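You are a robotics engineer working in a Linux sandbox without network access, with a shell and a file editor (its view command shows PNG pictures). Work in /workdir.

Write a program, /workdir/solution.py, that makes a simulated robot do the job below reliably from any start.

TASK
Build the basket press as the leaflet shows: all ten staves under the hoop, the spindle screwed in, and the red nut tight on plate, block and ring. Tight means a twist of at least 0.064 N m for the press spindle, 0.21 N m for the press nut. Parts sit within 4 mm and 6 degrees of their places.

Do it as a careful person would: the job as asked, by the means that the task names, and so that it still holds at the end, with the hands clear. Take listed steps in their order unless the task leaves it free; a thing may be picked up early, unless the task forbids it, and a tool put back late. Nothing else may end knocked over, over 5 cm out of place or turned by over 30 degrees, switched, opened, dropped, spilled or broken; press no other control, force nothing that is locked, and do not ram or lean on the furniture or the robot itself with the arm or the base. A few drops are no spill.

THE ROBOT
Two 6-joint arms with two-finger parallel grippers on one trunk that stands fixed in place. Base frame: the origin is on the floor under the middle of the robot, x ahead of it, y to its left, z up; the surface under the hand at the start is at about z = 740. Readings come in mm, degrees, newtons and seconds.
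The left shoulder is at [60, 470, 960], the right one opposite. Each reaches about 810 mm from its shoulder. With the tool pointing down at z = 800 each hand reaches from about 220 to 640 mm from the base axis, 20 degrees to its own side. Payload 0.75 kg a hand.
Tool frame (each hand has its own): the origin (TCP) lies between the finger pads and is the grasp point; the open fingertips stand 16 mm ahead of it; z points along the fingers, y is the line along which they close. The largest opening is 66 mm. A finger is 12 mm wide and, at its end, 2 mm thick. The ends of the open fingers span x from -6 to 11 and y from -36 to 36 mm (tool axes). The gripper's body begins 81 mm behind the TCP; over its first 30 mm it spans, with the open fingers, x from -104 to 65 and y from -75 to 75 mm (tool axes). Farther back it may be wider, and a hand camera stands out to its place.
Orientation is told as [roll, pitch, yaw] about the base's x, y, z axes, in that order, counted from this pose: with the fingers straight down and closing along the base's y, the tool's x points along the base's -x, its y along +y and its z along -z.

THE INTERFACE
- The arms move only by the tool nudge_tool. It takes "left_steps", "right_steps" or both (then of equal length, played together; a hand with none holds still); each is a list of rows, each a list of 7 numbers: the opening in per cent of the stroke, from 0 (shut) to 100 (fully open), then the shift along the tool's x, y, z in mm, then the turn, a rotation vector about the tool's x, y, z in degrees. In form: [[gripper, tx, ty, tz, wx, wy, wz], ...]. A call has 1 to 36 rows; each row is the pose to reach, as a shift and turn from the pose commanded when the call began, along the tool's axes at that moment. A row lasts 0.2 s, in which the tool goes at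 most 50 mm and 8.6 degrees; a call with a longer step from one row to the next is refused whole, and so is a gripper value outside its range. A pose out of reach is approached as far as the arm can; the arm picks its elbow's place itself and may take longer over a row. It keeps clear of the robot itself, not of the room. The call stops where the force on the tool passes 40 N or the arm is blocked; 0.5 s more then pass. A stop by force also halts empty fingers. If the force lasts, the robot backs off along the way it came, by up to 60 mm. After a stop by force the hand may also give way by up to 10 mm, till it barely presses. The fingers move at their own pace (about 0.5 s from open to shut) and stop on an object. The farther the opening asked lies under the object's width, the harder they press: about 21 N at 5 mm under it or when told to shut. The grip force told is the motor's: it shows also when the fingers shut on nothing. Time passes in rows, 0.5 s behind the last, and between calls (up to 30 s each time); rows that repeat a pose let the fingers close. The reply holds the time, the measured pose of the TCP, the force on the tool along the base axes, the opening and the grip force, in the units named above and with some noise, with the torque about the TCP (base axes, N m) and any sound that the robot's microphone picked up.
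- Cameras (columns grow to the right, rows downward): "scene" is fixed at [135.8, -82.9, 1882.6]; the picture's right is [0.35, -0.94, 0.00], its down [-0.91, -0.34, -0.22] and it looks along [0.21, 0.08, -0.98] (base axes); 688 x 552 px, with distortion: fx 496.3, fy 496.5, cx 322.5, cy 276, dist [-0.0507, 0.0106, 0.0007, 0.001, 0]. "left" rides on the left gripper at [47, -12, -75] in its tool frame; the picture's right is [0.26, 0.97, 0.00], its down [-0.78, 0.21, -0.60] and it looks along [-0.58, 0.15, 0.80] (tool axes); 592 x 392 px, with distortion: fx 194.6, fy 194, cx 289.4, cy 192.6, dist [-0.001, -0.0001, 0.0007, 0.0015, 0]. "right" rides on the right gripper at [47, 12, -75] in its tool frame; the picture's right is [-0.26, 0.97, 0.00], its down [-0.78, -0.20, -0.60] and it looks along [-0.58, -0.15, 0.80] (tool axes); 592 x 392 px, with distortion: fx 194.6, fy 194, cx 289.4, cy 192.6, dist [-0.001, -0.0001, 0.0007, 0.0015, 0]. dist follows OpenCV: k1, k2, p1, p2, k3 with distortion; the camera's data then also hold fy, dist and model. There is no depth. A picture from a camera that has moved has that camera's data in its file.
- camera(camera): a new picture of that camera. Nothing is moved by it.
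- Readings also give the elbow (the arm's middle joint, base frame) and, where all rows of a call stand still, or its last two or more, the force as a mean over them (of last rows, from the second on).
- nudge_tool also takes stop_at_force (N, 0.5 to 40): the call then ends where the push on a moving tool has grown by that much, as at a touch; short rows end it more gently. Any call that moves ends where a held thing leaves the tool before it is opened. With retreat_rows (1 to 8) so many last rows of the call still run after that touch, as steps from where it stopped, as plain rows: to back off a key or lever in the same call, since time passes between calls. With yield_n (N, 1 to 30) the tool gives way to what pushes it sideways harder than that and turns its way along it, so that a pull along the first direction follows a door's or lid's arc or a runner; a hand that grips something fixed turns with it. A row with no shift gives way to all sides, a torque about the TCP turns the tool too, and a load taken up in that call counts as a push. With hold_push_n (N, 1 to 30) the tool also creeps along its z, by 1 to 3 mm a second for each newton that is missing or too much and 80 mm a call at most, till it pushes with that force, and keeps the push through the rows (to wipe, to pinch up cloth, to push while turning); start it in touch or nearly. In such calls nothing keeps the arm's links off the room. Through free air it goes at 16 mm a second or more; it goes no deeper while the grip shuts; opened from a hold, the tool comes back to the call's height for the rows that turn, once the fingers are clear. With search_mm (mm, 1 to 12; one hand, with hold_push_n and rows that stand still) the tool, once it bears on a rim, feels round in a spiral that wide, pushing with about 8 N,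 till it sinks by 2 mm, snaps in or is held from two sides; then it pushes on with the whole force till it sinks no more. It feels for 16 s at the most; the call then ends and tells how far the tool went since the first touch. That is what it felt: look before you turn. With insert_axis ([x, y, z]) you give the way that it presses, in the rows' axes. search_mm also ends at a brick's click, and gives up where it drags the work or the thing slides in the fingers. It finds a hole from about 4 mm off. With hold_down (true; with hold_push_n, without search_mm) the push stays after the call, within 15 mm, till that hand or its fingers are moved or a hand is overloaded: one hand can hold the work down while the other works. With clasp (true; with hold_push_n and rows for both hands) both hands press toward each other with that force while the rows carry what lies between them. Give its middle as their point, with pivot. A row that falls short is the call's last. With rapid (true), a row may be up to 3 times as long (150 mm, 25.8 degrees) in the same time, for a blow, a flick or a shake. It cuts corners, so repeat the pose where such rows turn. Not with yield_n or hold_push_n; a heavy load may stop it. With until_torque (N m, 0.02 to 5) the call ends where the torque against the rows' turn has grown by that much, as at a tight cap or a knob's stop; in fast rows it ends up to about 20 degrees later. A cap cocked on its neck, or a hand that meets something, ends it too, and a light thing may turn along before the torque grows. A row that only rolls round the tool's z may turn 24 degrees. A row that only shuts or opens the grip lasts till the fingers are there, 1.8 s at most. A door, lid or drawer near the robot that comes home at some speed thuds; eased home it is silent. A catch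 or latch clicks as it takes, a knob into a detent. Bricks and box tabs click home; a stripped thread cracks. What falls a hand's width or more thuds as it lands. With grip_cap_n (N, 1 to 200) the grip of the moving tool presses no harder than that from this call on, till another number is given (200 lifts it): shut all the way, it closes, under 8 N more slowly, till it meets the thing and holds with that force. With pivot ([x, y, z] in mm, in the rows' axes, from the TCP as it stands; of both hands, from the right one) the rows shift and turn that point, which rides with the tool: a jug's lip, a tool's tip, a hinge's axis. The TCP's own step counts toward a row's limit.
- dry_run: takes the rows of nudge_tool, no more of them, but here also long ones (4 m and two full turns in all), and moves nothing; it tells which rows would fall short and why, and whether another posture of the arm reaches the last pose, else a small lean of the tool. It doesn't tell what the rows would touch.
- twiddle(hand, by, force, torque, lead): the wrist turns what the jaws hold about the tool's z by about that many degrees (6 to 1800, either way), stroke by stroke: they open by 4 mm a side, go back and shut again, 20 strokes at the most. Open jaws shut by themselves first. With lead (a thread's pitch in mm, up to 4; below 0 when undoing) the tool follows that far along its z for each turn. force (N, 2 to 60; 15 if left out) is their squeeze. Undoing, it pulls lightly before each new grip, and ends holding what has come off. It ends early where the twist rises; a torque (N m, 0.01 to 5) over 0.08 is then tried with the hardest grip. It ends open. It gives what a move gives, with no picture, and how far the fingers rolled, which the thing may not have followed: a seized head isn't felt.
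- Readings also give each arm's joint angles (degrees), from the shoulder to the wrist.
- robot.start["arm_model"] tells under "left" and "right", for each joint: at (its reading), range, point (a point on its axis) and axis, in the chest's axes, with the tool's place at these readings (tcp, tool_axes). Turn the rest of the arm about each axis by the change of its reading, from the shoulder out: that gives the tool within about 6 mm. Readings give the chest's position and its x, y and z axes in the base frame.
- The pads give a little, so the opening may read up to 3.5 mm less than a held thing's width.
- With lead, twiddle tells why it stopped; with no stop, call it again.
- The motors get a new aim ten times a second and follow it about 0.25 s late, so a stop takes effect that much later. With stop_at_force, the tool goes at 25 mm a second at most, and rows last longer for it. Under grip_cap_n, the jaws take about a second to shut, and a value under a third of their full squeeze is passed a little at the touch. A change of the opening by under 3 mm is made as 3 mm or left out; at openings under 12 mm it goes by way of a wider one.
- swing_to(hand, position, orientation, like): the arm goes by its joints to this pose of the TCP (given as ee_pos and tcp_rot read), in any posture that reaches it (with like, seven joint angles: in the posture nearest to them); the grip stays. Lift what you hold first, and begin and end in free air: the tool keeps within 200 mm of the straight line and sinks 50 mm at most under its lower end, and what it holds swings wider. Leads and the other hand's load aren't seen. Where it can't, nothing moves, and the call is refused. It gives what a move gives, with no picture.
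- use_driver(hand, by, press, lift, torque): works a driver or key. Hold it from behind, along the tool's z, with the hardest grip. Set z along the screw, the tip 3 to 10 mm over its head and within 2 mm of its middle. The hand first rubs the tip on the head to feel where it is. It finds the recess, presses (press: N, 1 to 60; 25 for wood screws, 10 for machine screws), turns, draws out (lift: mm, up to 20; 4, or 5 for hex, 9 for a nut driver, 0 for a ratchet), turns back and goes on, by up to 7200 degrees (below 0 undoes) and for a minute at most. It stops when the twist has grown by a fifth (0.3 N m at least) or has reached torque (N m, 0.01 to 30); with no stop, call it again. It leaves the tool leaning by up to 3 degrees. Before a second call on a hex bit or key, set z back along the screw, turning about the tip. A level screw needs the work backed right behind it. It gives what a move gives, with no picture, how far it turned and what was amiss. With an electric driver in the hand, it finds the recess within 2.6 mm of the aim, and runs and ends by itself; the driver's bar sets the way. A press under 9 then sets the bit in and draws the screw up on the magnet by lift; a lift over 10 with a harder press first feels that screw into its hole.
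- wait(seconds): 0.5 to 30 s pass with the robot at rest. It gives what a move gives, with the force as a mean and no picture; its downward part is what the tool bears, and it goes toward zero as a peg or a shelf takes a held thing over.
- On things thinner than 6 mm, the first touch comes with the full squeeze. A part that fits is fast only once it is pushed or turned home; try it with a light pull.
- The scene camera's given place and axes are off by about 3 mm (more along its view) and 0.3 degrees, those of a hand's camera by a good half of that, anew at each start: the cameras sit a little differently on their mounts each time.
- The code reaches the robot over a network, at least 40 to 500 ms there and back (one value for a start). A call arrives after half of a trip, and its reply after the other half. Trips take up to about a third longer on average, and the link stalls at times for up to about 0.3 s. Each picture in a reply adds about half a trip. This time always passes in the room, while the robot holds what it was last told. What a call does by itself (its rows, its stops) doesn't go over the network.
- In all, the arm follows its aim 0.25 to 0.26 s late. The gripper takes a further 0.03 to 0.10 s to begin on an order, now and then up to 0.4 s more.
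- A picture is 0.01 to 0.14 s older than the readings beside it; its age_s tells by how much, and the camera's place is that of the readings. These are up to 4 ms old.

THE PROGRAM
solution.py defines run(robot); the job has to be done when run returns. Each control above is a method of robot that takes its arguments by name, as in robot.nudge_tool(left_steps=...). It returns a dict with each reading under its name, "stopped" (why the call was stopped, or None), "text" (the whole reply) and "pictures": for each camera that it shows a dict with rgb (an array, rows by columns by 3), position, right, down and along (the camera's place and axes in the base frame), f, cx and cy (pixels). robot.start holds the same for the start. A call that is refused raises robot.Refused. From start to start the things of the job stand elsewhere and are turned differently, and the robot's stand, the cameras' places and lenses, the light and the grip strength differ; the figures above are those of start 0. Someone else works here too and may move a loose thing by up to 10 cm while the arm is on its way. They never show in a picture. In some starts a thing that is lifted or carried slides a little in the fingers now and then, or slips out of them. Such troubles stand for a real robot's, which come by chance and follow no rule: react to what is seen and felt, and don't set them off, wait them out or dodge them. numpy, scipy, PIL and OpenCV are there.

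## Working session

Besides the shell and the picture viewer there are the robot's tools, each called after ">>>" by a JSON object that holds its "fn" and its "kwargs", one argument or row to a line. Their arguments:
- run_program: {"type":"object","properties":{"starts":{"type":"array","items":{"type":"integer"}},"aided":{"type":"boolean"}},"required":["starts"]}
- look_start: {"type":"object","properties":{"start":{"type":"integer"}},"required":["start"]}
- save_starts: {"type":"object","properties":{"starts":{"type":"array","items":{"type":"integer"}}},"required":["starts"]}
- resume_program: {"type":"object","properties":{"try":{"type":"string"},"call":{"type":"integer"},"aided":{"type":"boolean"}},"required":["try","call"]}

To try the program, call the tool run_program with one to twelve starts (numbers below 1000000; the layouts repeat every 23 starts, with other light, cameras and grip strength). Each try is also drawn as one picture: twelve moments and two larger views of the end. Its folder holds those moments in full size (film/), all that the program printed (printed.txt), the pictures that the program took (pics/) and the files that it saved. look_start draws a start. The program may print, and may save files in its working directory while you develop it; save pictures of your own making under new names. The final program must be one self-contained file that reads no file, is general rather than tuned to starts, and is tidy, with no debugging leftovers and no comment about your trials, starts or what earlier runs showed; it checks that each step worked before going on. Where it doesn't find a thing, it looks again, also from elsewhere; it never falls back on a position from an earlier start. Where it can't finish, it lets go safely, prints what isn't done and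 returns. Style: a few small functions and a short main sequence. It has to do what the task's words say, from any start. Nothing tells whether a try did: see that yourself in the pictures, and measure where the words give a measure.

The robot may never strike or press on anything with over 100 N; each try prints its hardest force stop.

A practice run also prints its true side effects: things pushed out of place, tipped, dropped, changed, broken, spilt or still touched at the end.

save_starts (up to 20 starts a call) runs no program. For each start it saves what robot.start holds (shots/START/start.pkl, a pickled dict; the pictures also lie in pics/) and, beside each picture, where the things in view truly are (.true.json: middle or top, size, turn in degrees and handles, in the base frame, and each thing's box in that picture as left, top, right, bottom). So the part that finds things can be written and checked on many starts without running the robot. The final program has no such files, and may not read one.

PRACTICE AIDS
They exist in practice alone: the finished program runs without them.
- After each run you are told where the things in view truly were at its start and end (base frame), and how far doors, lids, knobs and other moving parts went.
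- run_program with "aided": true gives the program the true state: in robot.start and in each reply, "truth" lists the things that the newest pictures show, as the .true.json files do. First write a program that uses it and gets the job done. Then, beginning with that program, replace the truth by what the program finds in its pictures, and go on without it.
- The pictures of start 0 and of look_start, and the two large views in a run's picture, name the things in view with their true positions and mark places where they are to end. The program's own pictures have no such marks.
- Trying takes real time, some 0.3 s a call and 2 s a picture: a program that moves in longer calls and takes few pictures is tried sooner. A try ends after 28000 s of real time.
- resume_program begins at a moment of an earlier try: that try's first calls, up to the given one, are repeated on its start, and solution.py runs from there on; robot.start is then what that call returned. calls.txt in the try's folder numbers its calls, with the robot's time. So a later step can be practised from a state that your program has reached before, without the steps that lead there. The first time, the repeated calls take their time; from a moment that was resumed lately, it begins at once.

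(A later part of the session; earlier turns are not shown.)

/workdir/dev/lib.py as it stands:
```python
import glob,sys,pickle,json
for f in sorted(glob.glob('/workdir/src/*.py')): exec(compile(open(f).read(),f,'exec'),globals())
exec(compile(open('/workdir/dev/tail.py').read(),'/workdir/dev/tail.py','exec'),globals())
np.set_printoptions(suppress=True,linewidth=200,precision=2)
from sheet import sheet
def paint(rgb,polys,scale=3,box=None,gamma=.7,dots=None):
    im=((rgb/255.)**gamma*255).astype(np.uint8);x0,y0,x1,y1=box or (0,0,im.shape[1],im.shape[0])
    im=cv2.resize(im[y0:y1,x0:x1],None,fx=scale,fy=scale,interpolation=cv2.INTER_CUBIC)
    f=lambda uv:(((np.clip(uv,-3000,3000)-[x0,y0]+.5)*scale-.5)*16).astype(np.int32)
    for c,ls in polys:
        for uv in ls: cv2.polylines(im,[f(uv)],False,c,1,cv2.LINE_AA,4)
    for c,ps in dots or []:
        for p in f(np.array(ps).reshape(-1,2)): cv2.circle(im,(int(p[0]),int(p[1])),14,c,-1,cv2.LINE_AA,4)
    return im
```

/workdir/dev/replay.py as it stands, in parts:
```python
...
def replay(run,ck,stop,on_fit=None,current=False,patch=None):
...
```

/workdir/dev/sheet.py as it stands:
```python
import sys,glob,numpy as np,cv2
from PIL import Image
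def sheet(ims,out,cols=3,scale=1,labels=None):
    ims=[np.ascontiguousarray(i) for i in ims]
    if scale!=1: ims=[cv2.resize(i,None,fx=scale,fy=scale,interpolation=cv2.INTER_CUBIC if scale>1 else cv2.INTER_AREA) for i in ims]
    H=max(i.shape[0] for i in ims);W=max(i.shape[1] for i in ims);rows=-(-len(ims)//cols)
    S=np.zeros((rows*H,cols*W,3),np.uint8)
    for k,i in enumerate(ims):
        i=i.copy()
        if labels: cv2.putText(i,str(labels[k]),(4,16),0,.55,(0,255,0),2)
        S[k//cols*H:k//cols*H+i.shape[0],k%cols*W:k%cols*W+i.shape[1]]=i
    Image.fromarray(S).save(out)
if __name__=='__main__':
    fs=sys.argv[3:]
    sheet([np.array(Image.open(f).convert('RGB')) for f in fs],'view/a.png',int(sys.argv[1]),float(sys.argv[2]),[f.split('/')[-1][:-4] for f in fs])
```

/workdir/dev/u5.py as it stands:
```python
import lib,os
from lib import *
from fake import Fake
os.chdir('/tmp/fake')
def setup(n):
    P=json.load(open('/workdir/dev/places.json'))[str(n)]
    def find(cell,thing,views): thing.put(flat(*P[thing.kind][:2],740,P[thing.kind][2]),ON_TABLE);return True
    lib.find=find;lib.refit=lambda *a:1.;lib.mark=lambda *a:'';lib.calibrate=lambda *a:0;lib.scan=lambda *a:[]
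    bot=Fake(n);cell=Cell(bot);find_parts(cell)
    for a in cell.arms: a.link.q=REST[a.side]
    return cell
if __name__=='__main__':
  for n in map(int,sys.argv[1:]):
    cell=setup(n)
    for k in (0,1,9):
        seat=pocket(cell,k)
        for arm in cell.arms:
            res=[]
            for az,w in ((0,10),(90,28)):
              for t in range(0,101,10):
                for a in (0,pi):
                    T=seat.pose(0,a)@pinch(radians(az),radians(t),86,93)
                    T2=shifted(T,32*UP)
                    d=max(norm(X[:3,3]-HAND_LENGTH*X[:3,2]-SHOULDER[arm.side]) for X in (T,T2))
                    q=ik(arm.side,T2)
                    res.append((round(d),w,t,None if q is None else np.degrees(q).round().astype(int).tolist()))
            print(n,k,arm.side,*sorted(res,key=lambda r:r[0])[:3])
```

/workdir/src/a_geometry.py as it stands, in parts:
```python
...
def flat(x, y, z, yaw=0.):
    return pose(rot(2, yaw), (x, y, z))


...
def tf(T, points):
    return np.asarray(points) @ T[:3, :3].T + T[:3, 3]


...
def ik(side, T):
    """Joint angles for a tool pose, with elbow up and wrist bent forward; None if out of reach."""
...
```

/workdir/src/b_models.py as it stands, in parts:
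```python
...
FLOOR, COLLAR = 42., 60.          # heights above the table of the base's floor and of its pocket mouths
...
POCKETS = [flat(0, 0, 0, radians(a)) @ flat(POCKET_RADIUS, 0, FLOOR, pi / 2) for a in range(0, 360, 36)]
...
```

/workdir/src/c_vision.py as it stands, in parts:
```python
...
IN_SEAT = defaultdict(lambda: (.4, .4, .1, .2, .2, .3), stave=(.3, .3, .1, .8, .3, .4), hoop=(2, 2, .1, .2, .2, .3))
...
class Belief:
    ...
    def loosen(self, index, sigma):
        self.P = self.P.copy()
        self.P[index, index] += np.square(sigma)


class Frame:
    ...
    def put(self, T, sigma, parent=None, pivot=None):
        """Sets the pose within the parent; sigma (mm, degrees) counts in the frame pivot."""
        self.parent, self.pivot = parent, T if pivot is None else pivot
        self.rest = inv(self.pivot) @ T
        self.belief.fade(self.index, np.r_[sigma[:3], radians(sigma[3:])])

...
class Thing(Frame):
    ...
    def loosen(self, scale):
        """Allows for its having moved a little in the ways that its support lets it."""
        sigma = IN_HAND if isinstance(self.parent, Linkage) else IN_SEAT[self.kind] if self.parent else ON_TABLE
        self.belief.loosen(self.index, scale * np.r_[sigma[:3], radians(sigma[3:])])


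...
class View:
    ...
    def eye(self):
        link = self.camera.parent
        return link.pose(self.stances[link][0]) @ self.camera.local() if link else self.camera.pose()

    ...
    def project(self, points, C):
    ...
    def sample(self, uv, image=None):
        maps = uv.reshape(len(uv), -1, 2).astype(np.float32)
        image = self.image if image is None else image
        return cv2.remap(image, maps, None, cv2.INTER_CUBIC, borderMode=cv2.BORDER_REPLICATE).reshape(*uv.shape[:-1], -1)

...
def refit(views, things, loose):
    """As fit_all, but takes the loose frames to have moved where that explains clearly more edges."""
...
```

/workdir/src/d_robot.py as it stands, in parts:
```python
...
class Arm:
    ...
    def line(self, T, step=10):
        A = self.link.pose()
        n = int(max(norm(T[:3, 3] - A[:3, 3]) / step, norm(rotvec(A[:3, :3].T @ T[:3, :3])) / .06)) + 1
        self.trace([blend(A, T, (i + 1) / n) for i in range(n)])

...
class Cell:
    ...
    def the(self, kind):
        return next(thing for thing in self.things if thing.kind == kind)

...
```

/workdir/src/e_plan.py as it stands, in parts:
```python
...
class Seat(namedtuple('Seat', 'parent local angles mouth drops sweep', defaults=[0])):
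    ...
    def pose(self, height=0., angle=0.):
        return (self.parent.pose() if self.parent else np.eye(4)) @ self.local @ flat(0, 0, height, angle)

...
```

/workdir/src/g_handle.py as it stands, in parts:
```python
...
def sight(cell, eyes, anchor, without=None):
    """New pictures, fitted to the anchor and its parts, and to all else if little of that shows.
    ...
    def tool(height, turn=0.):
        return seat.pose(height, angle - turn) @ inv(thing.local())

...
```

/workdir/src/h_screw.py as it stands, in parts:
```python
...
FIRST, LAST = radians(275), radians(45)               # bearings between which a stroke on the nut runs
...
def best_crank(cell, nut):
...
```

View /workdir/view/a.png

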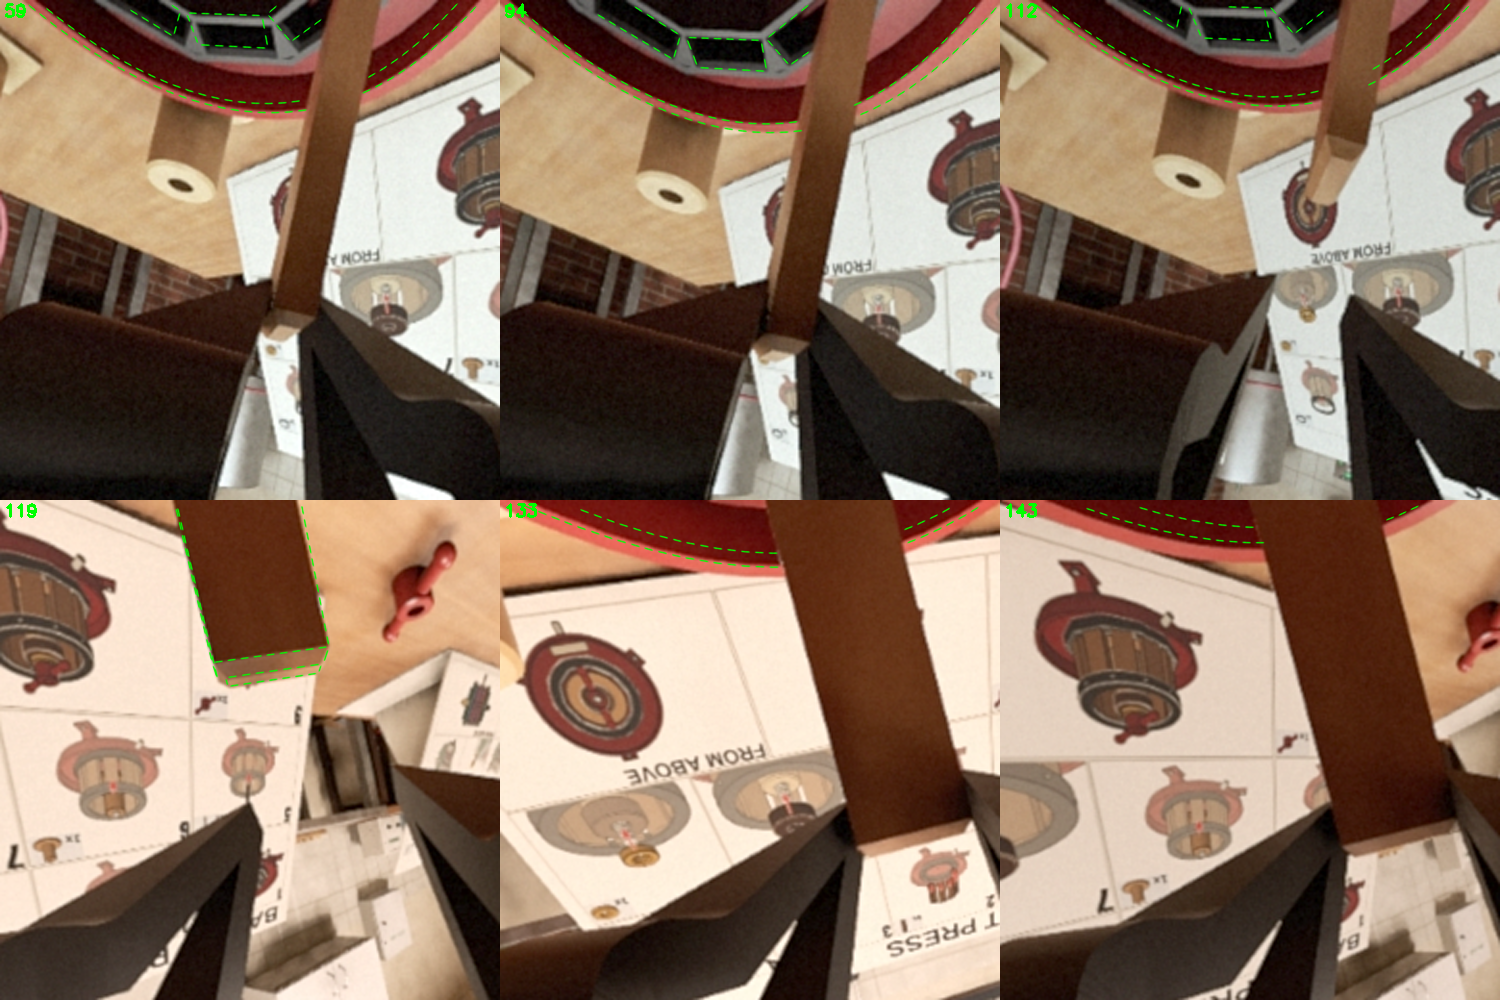

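```bash
cd /workdir && export OMP_NUM_THREADS=1 OPENBLAS_NUM_THREADS=1 && cat > dev/u7.py <<'E'
from replay import *
np.set_printoptions(suppress=True,precision=1,linewidth=200)
def patch(ns):
    g=type('G',(),ns);sight,refit,tf=ns['sight'],ns['refit'],ns['tf']
    def error(cell,thing):
        name=dict(ring='thrust').get(thing.kind,thing.kind)
        t=[t for t in cell.robot.truth if name in t['name']][0]
        return tf(thing.pose(),thing.body.middle)-cell.the('base').pose()[:3,3]-(np.array(t['centre'])-BASE)
    def watch(cell,arm,eyes,anchor=None):
        views,share=sight(cell,eyes,anchor);b=cell.belief;x,P=b.x,b.P;h=arm.held;out=[]
        if len(views)>1:
            for sc,ls in ((1.5,0),(1.5,1),(3,1)):
                b.x,b.P=x,P
                s1=refit(views[:1],[h],[h]);h.loosen(sc);arm.link.loosen(ls);s2=refit(views[1:],[h],[h,arm.link]);out.append('%s %.2f'%(error(cell,h),s2))
        b.x,b.P=x,P;refit(views,[h],[h])
        if out: print(cell.robot.n,h.kind,error(cell,h),'|',' | '.join(out))
    ns['watch']=watch
BASE=np.array([544.7,35.2,740])
replay('033_start0',489,950,patch=patch)
E
timeout 570 python3 dev/u7.py 2>&1 | sed 's/  */ /g' | tail -40
```

```text
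516 hoop [-0.2 1.3 -1.6] | [-0.4 0.2 -0.6] 0.66 | [-0.6 -0.7 -1.6] 0.65 | [-0.6 -0.8 -1.7] 0.66
521 hoop [-0. 0.6 -0.4] | [-0.2 -0.7 0.2] 0.64 | [-0.2 -1.6 -0.7] 0.65 | [-0.3 -1.9 -1. ] 0.65
528 hoop [-0.8 0.3 -0.6] | [-0.3 0.5 -0.3] 0.64 | [-0.2 -0.2 -0.8] 0.63 | [-0.3 -0.2 -0.9] 0.64
559 spindle [-1.8 -4.6 2.3] | [ 1.2 -3.8 0.4] 0.47 | [-0. -2. 2.5] 0.40 | [-0.5 -1.1 1.3] 0.45
569 spindle [-1.6 0.7 2.1] | [-1.3 1. 1.8] 0.59 | [-1.3 1. 1.9] 0.65 | [-1.3 1. 1.9] 0.59
574 spindle [-0.4 -2.2 3.8] | [1.5 0.3 1.6] 0.47 | [1.3 0.4 4.1] 0.40 | [0.9 1.3 5.5] 0.56
580 spindle [-0.4 0.1 3.6] | [-0.1 0.3 3.8] 0.55 | [ 0.1 -0.2 3.9] 0.55 | [-1.6 1.6 1. ] 0.53
585 spindle [-0.1 -0.5 3.7] | [ 0.1 -0.2 3.9] 0.53 | [ 0.3 -0.4 3.8] 0.53 | [ 0.3 -0.1 4. ] 0.53
590 spindle [-0.2 -0.1 4. ] | [0.2 1.5 3.5] 0.53 | [1.1 0.2 1.1] 0.58 | [0.9 0.7 1.6] 0.58
600 spindle [-6.4 1.2 4.8] | [-2.2 1.9 5.3] 0.50 | [-2.5 2.2 5.4] 0.38 | [-2.1 2. 5.1] 0.41
725 plate [ 3.6 2.4 -3.6] | [ 0.6 -1.4 -2. ] 0.59 | [ 0.7 -1.8 -2.3] 0.63 | [ 0.4 -1.5 -1.7] 0.63
730 plate [ 3.1 1.8 -3.6] | [ 0.6 -1.4 -1.9] 0.61 | [ 0.7 -1.8 -2.2] 0.61 | [ 0.4 -1.6 -1.7] 0.63
744 plate [ 0.1 -0.1 0.7] | [-0.3 -0.8 1.6] 0.58 | [-0.2 -1.2 1.3] 0.57 | [-0.2 -1.4 1.3] 0.57
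748 plate [ 1.2 -0.2 -0.3] | [ 0.4 -0.2 0.7] 0.63 | [ 0.5 -0.6 0.4] 0.60 | [ 0.2 -1.3 -0.3] 0.71
753 plate [0.6 0.4 0.1] | [0.6 0.2 0.9] 0.65 | [ 0.8 -0.1 0.5] 0.63 | [ 0.9 -0.3 0.1] 0.63
772 plate [0.3 0.1 1.1] | [1. 0.1 2.2] 0.44 | [0.3 0.1 1.1] 0.36 | [ 1.4 -0.3 1.3] 0.43
801 block [ 0.7 1.9 -0.4] | [-1.5 -1.7 0.4] 0.58 | [-1.4 -1.9 0.2] 0.58 | [-1.7 -1.1 1. ] 0.58
810 block [ 1.1 1. -0.5] | [ 1.1 1. -0.5] 0.38 | [ 1.6 -2.1 -0.3] 0.46 | [ 1.1 -1.4 -1.2] 0.43
814 block [ 0.9 1.9 -0.5] | [-1.5 -1.6 0.6] 0.50 | [-1.3 -1.6 0.5] 0.50 | [-1.8 -1.2 1.2] 0.54
819 block [ 0.6 1.9 -0.7] | [-1. 1.2 -0.9] 0.54 | [-0.7 1.1 -0.9] 0.46 | [-0.9 0.8 -1.1] 0.44
829 block [ 1.1 1.8 -0.2] | [ 0.2 0.9 -0.4] 0.44 | [ 0.2 1. -0.3] 0.44 | [ 1.2 1.8 -0.2] 0.38
833 block [ 0.7 2.2 -1.1] | [-0.3 1.2 -0.8] 0.46 | [-0.3 1.2 -0.8] 0.46 | [-0.5 1.1 -1. ] 0.44
846 block [ 0.5 1.1 -0.4] | [ 0.2 0.8 -0.3] 0.38 | [ 0.3 -0.5 -1. ] 0.48 | [ 0.6 1.2 -0.4] 0.36
875 ring [0. 0.3 0.8] | [-0.7 -0.1 0.2] 0.38 | [-0.7 -0.1 0.3] 0.38 | [0. 0.3 0.8] 0.33
881 ring [0.5 0.7 0.1] | [-0.6 -0.4 1. ] 0.50 | [-0.6 -0.5 0.9] 0.50 | [-0.6 -0.6 1.3] 0.45
885 ring [ 0.7 1.6 -0.6] | [0.1 1. 0.7] 0.43 | [0.1 0.7 0.6] 0.48 | [0. 0.7 0.8] 0.43
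891 ring [0.3 0.8 0.3] | [0.1 0.3 0.6] 0.43 | [0. 0.3 0.5] 0.43 | [-0.3 -0.1 0.2] 0.43
896 ring [-0.5 0.6 0.3] | [-0.5 0.6 0.3] 0.33 | [-0.5 0.6 0.3] 0.33 | [-1.4 -2. -0.8] 0.38
908 ring [-0.4 0.2 0.1] | [-0.4 0.4 1. ] 0.56 | [-0.4 0.2 0.8] 0.56 | [-0.4 0.3 1. ] 0.56
937 nut [ 2.2 -0.4 -1.8] | [-0.7 0.8 -0.9] 0.47 | [-2.1 1.3 -0.3] 0.61 | [-0.9 0.8 -0.5] 0.47
946 nut [ 0.3 -1.2 -1.6] | [ 0.3 -1.2 -1.6] 0.27 | [ 0.3 -1.2 -1.6] 0.32 | [ 0.3 -1.2 -1.6] 0.30
```

```bash
cd /workdir && export OMP_NUM_THREADS=1 OPENBLAS_NUM_THREADS=1 && CK=535 OUT=480 timeout 500 python3 dev/replay.py 033_start0 spindle 551 554 558 559 589 590 2>&1 | tail -3
```

```text
(no output)
```

View /workdir/view/a.png

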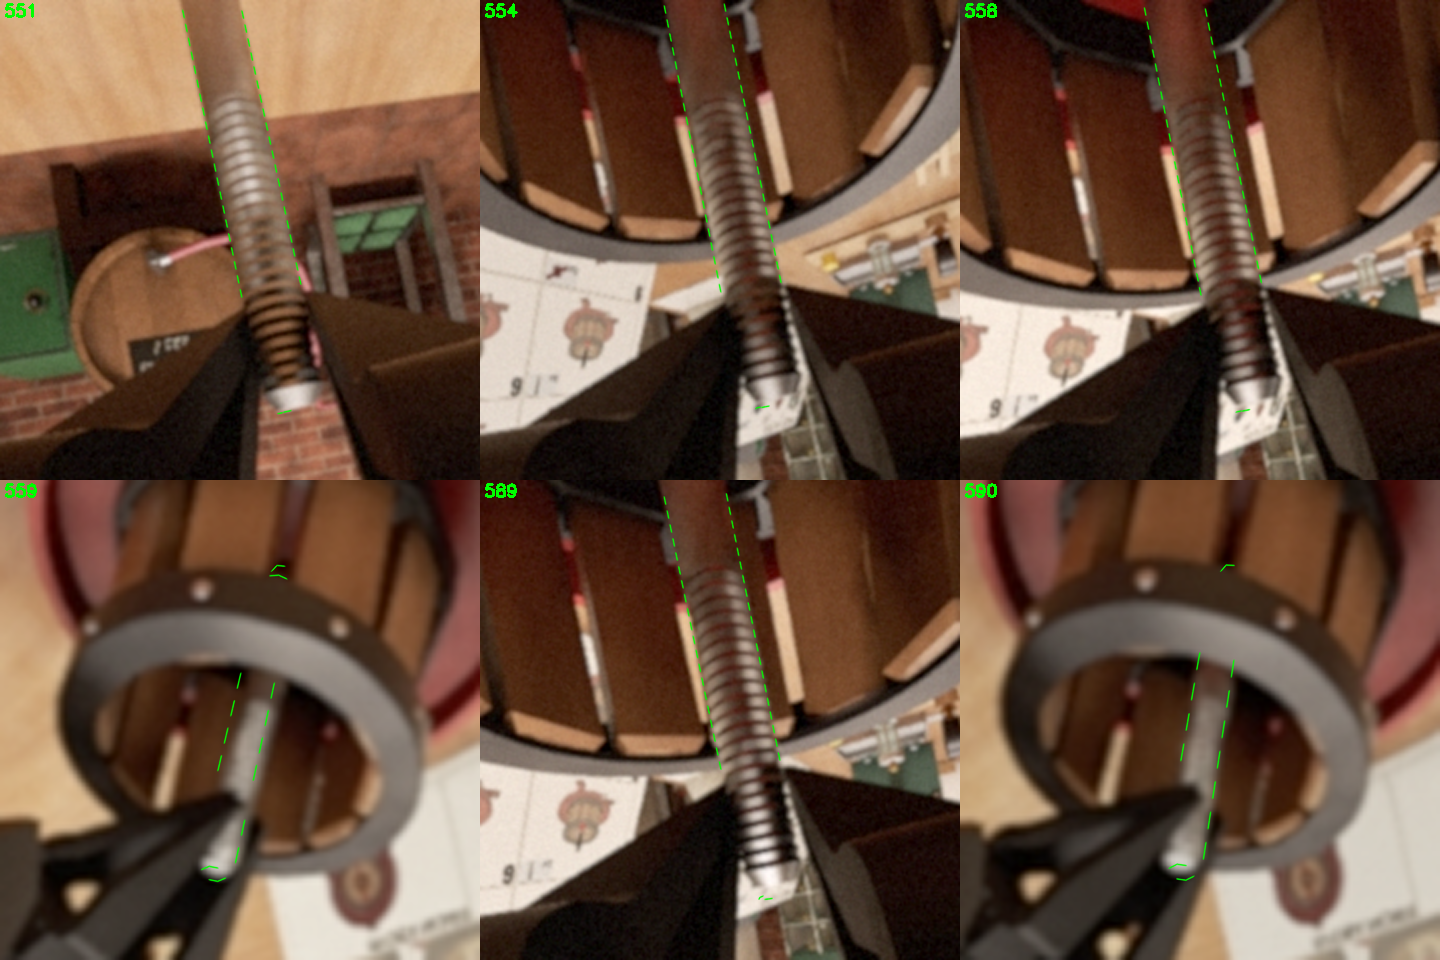

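```bash
cd /workdir && export OMP_NUM_THREADS=1 OPENBLAS_NUM_THREADS=1 && cat > dev/u8.py <<'E'
from replay import *
np.set_printoptions(suppress=True,precision=1,linewidth=200)
ims=[]
def on_fit(ns,cell,views,things,share):
    v=views[0]
    if v.tag[1] in CALLS and things[0].kind in('holder','base') and (things[0].kind=='holder' or v.tag[1]>600):
        t=cell.the('spindle');T=t.pose();C=v.eye();eye=ns['tf'](ns['inv'](T),C[:3,3]);side=np.array([-eye[1],eye[0],0])/np.hypot(*eye[:2])
        z=np.arange(30,152,.25);s=np.arange(-12,12.01,.25)
        P=z[::-1,None,None]*np.array([0,0,1])+s[None,:,None]*side
        im=v.sample(v.project(ns['tf'](T,P),C),v.picture['rgb'].astype(np.float32)).clip(0,255).astype(np.uint8)
        im=cv2.resize(((im/255.)**.7*255).astype(np.uint8),None,fx=2,fy=2,interpolation=cv2.INTER_CUBIC)
        for zz in range(40,150,10):
            y=int((151.75-zz)*8)
            for r in (-7,-6,6,7): cv2.line(im,(int((r+12)*8)+1,y-4),(int((r+12)*8)+1,y+4),(0,255,0),1)
            cv2.putText(im,str(zz),(0,y),0,.35,(255,255,0))
        ims.append(im);print(v.tag,eye)
CALLS=(539,541,611,613)
replay('033_start0',535,614,on_fit)
cv2.imwrite('view/a.png',np.hstack(ims)[...,::-1])
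E
timeout 570 python3 dev/u8.py 2>&1 | tail
```

```text
('right', 539) [-22.4 122.2 179.2]
('right', 541) [-12.2  92.2 152.8]
('left', 611) [-95.9  70.1 202.2]
('left', 613) [-75.7  53.7 170.3]
```

View /workdir/view/a.png

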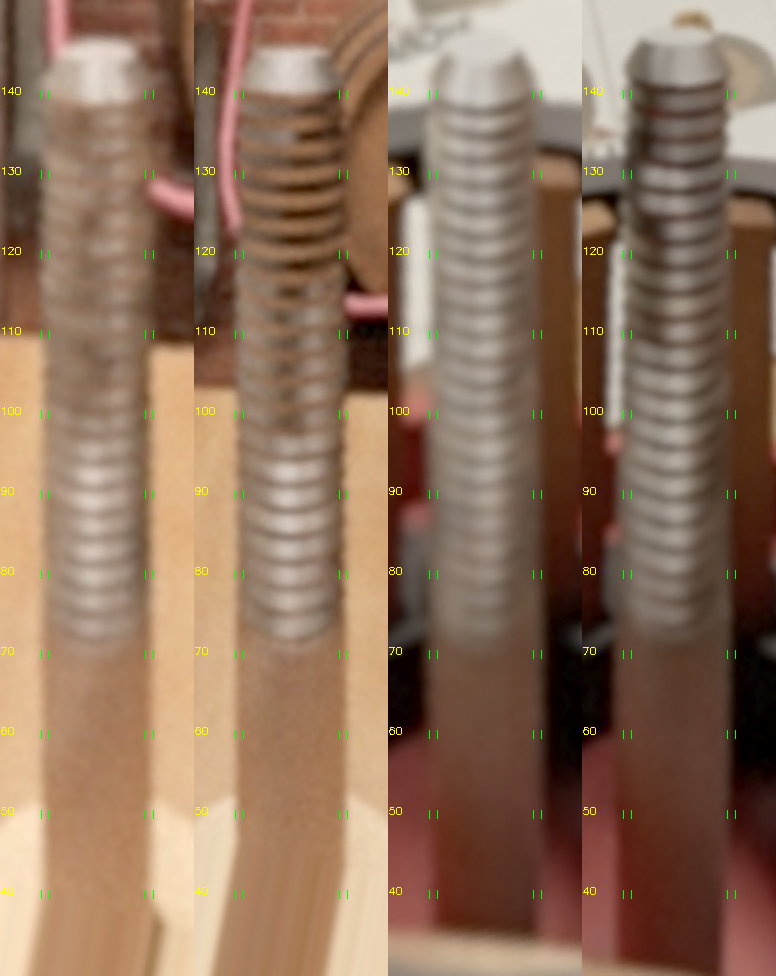

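```bash
cd /workdir && export OMP_NUM_THREADS=1 OPENBLAS_NUM_THREADS=1 && (CK=46 OUT=640 timeout 500 python3 dev/replay.py 033_start5 leaflet 59 133 2>&1 | tail -1) & cd /workdir; export OMP_NUM_THREADS=1; cat > dev/u9.py <<'E'
from u5 import *
for n in map(int,sys.argv[1:]):
    cell=setup(n);base=cell.the('base')
    for t,P in zip([t for t in cell.things if t.kind=='stave'],POCKETS): t.put(P,IN_SEAT['stave'],base)
    for k,z in dict(hoop=85,spindle=-10,plate=0,block=88,ring=110,nut=132).items(): cell.the(k).put(flat(0,0,FLOOR+z),IN_SEAT[k],base)
    nut=cell.the('nut');c=best_crank(cell,nut);print(n,c.arm.side,np.degrees(c[1:]))
    for b in np.linspace(FIRST,LAST,11):
        print('%.0f'%np.degrees(b),*[None if (q:=ik(c.arm.side,c.tool(nut,b,l))) is None else np.degrees(q).round().astype(int) for l in (-12,42)])
E
python3 dev/u9.py 5; wait
```

```text
5 right [40.69 55.  ]
275 [ 29  53  48  50  43 -66] [ 29  51  41  44  49 -58]
252 [ 30  47  60  52  35 -67] [ 30  44  55  45  40 -58]
229 [ 32  42  69  54  27 -66] [ 32  39  65  43  32 -55]
206 [ 35  39  75  52  20 -61] [ 35  35  71  38  25 -47]
183 [ 38  37  78  41  13 -47] [ 38  33  74  27  20 -32]
160 [ 41  37  78  12  10 -13] [41 33 74  7 18 -8]
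137 [ 44  39  75 -22  12  25] [ 44  35  71 -14  20  16]
114 [ 47  42  69 -37  18  43] [ 47  39  65 -26  25  32]
91 [ 48  46  61 -41  25  50] [ 48  43  56 -32  31  40]
68 [ 49  51  51 -42  32  52] [ 49  49  46 -35  38  44]
45 [ 49  57  40 -41  40  53] [ 49  56  32 -35  47  44]
Trying again: the place for the stave is not where it was.
```

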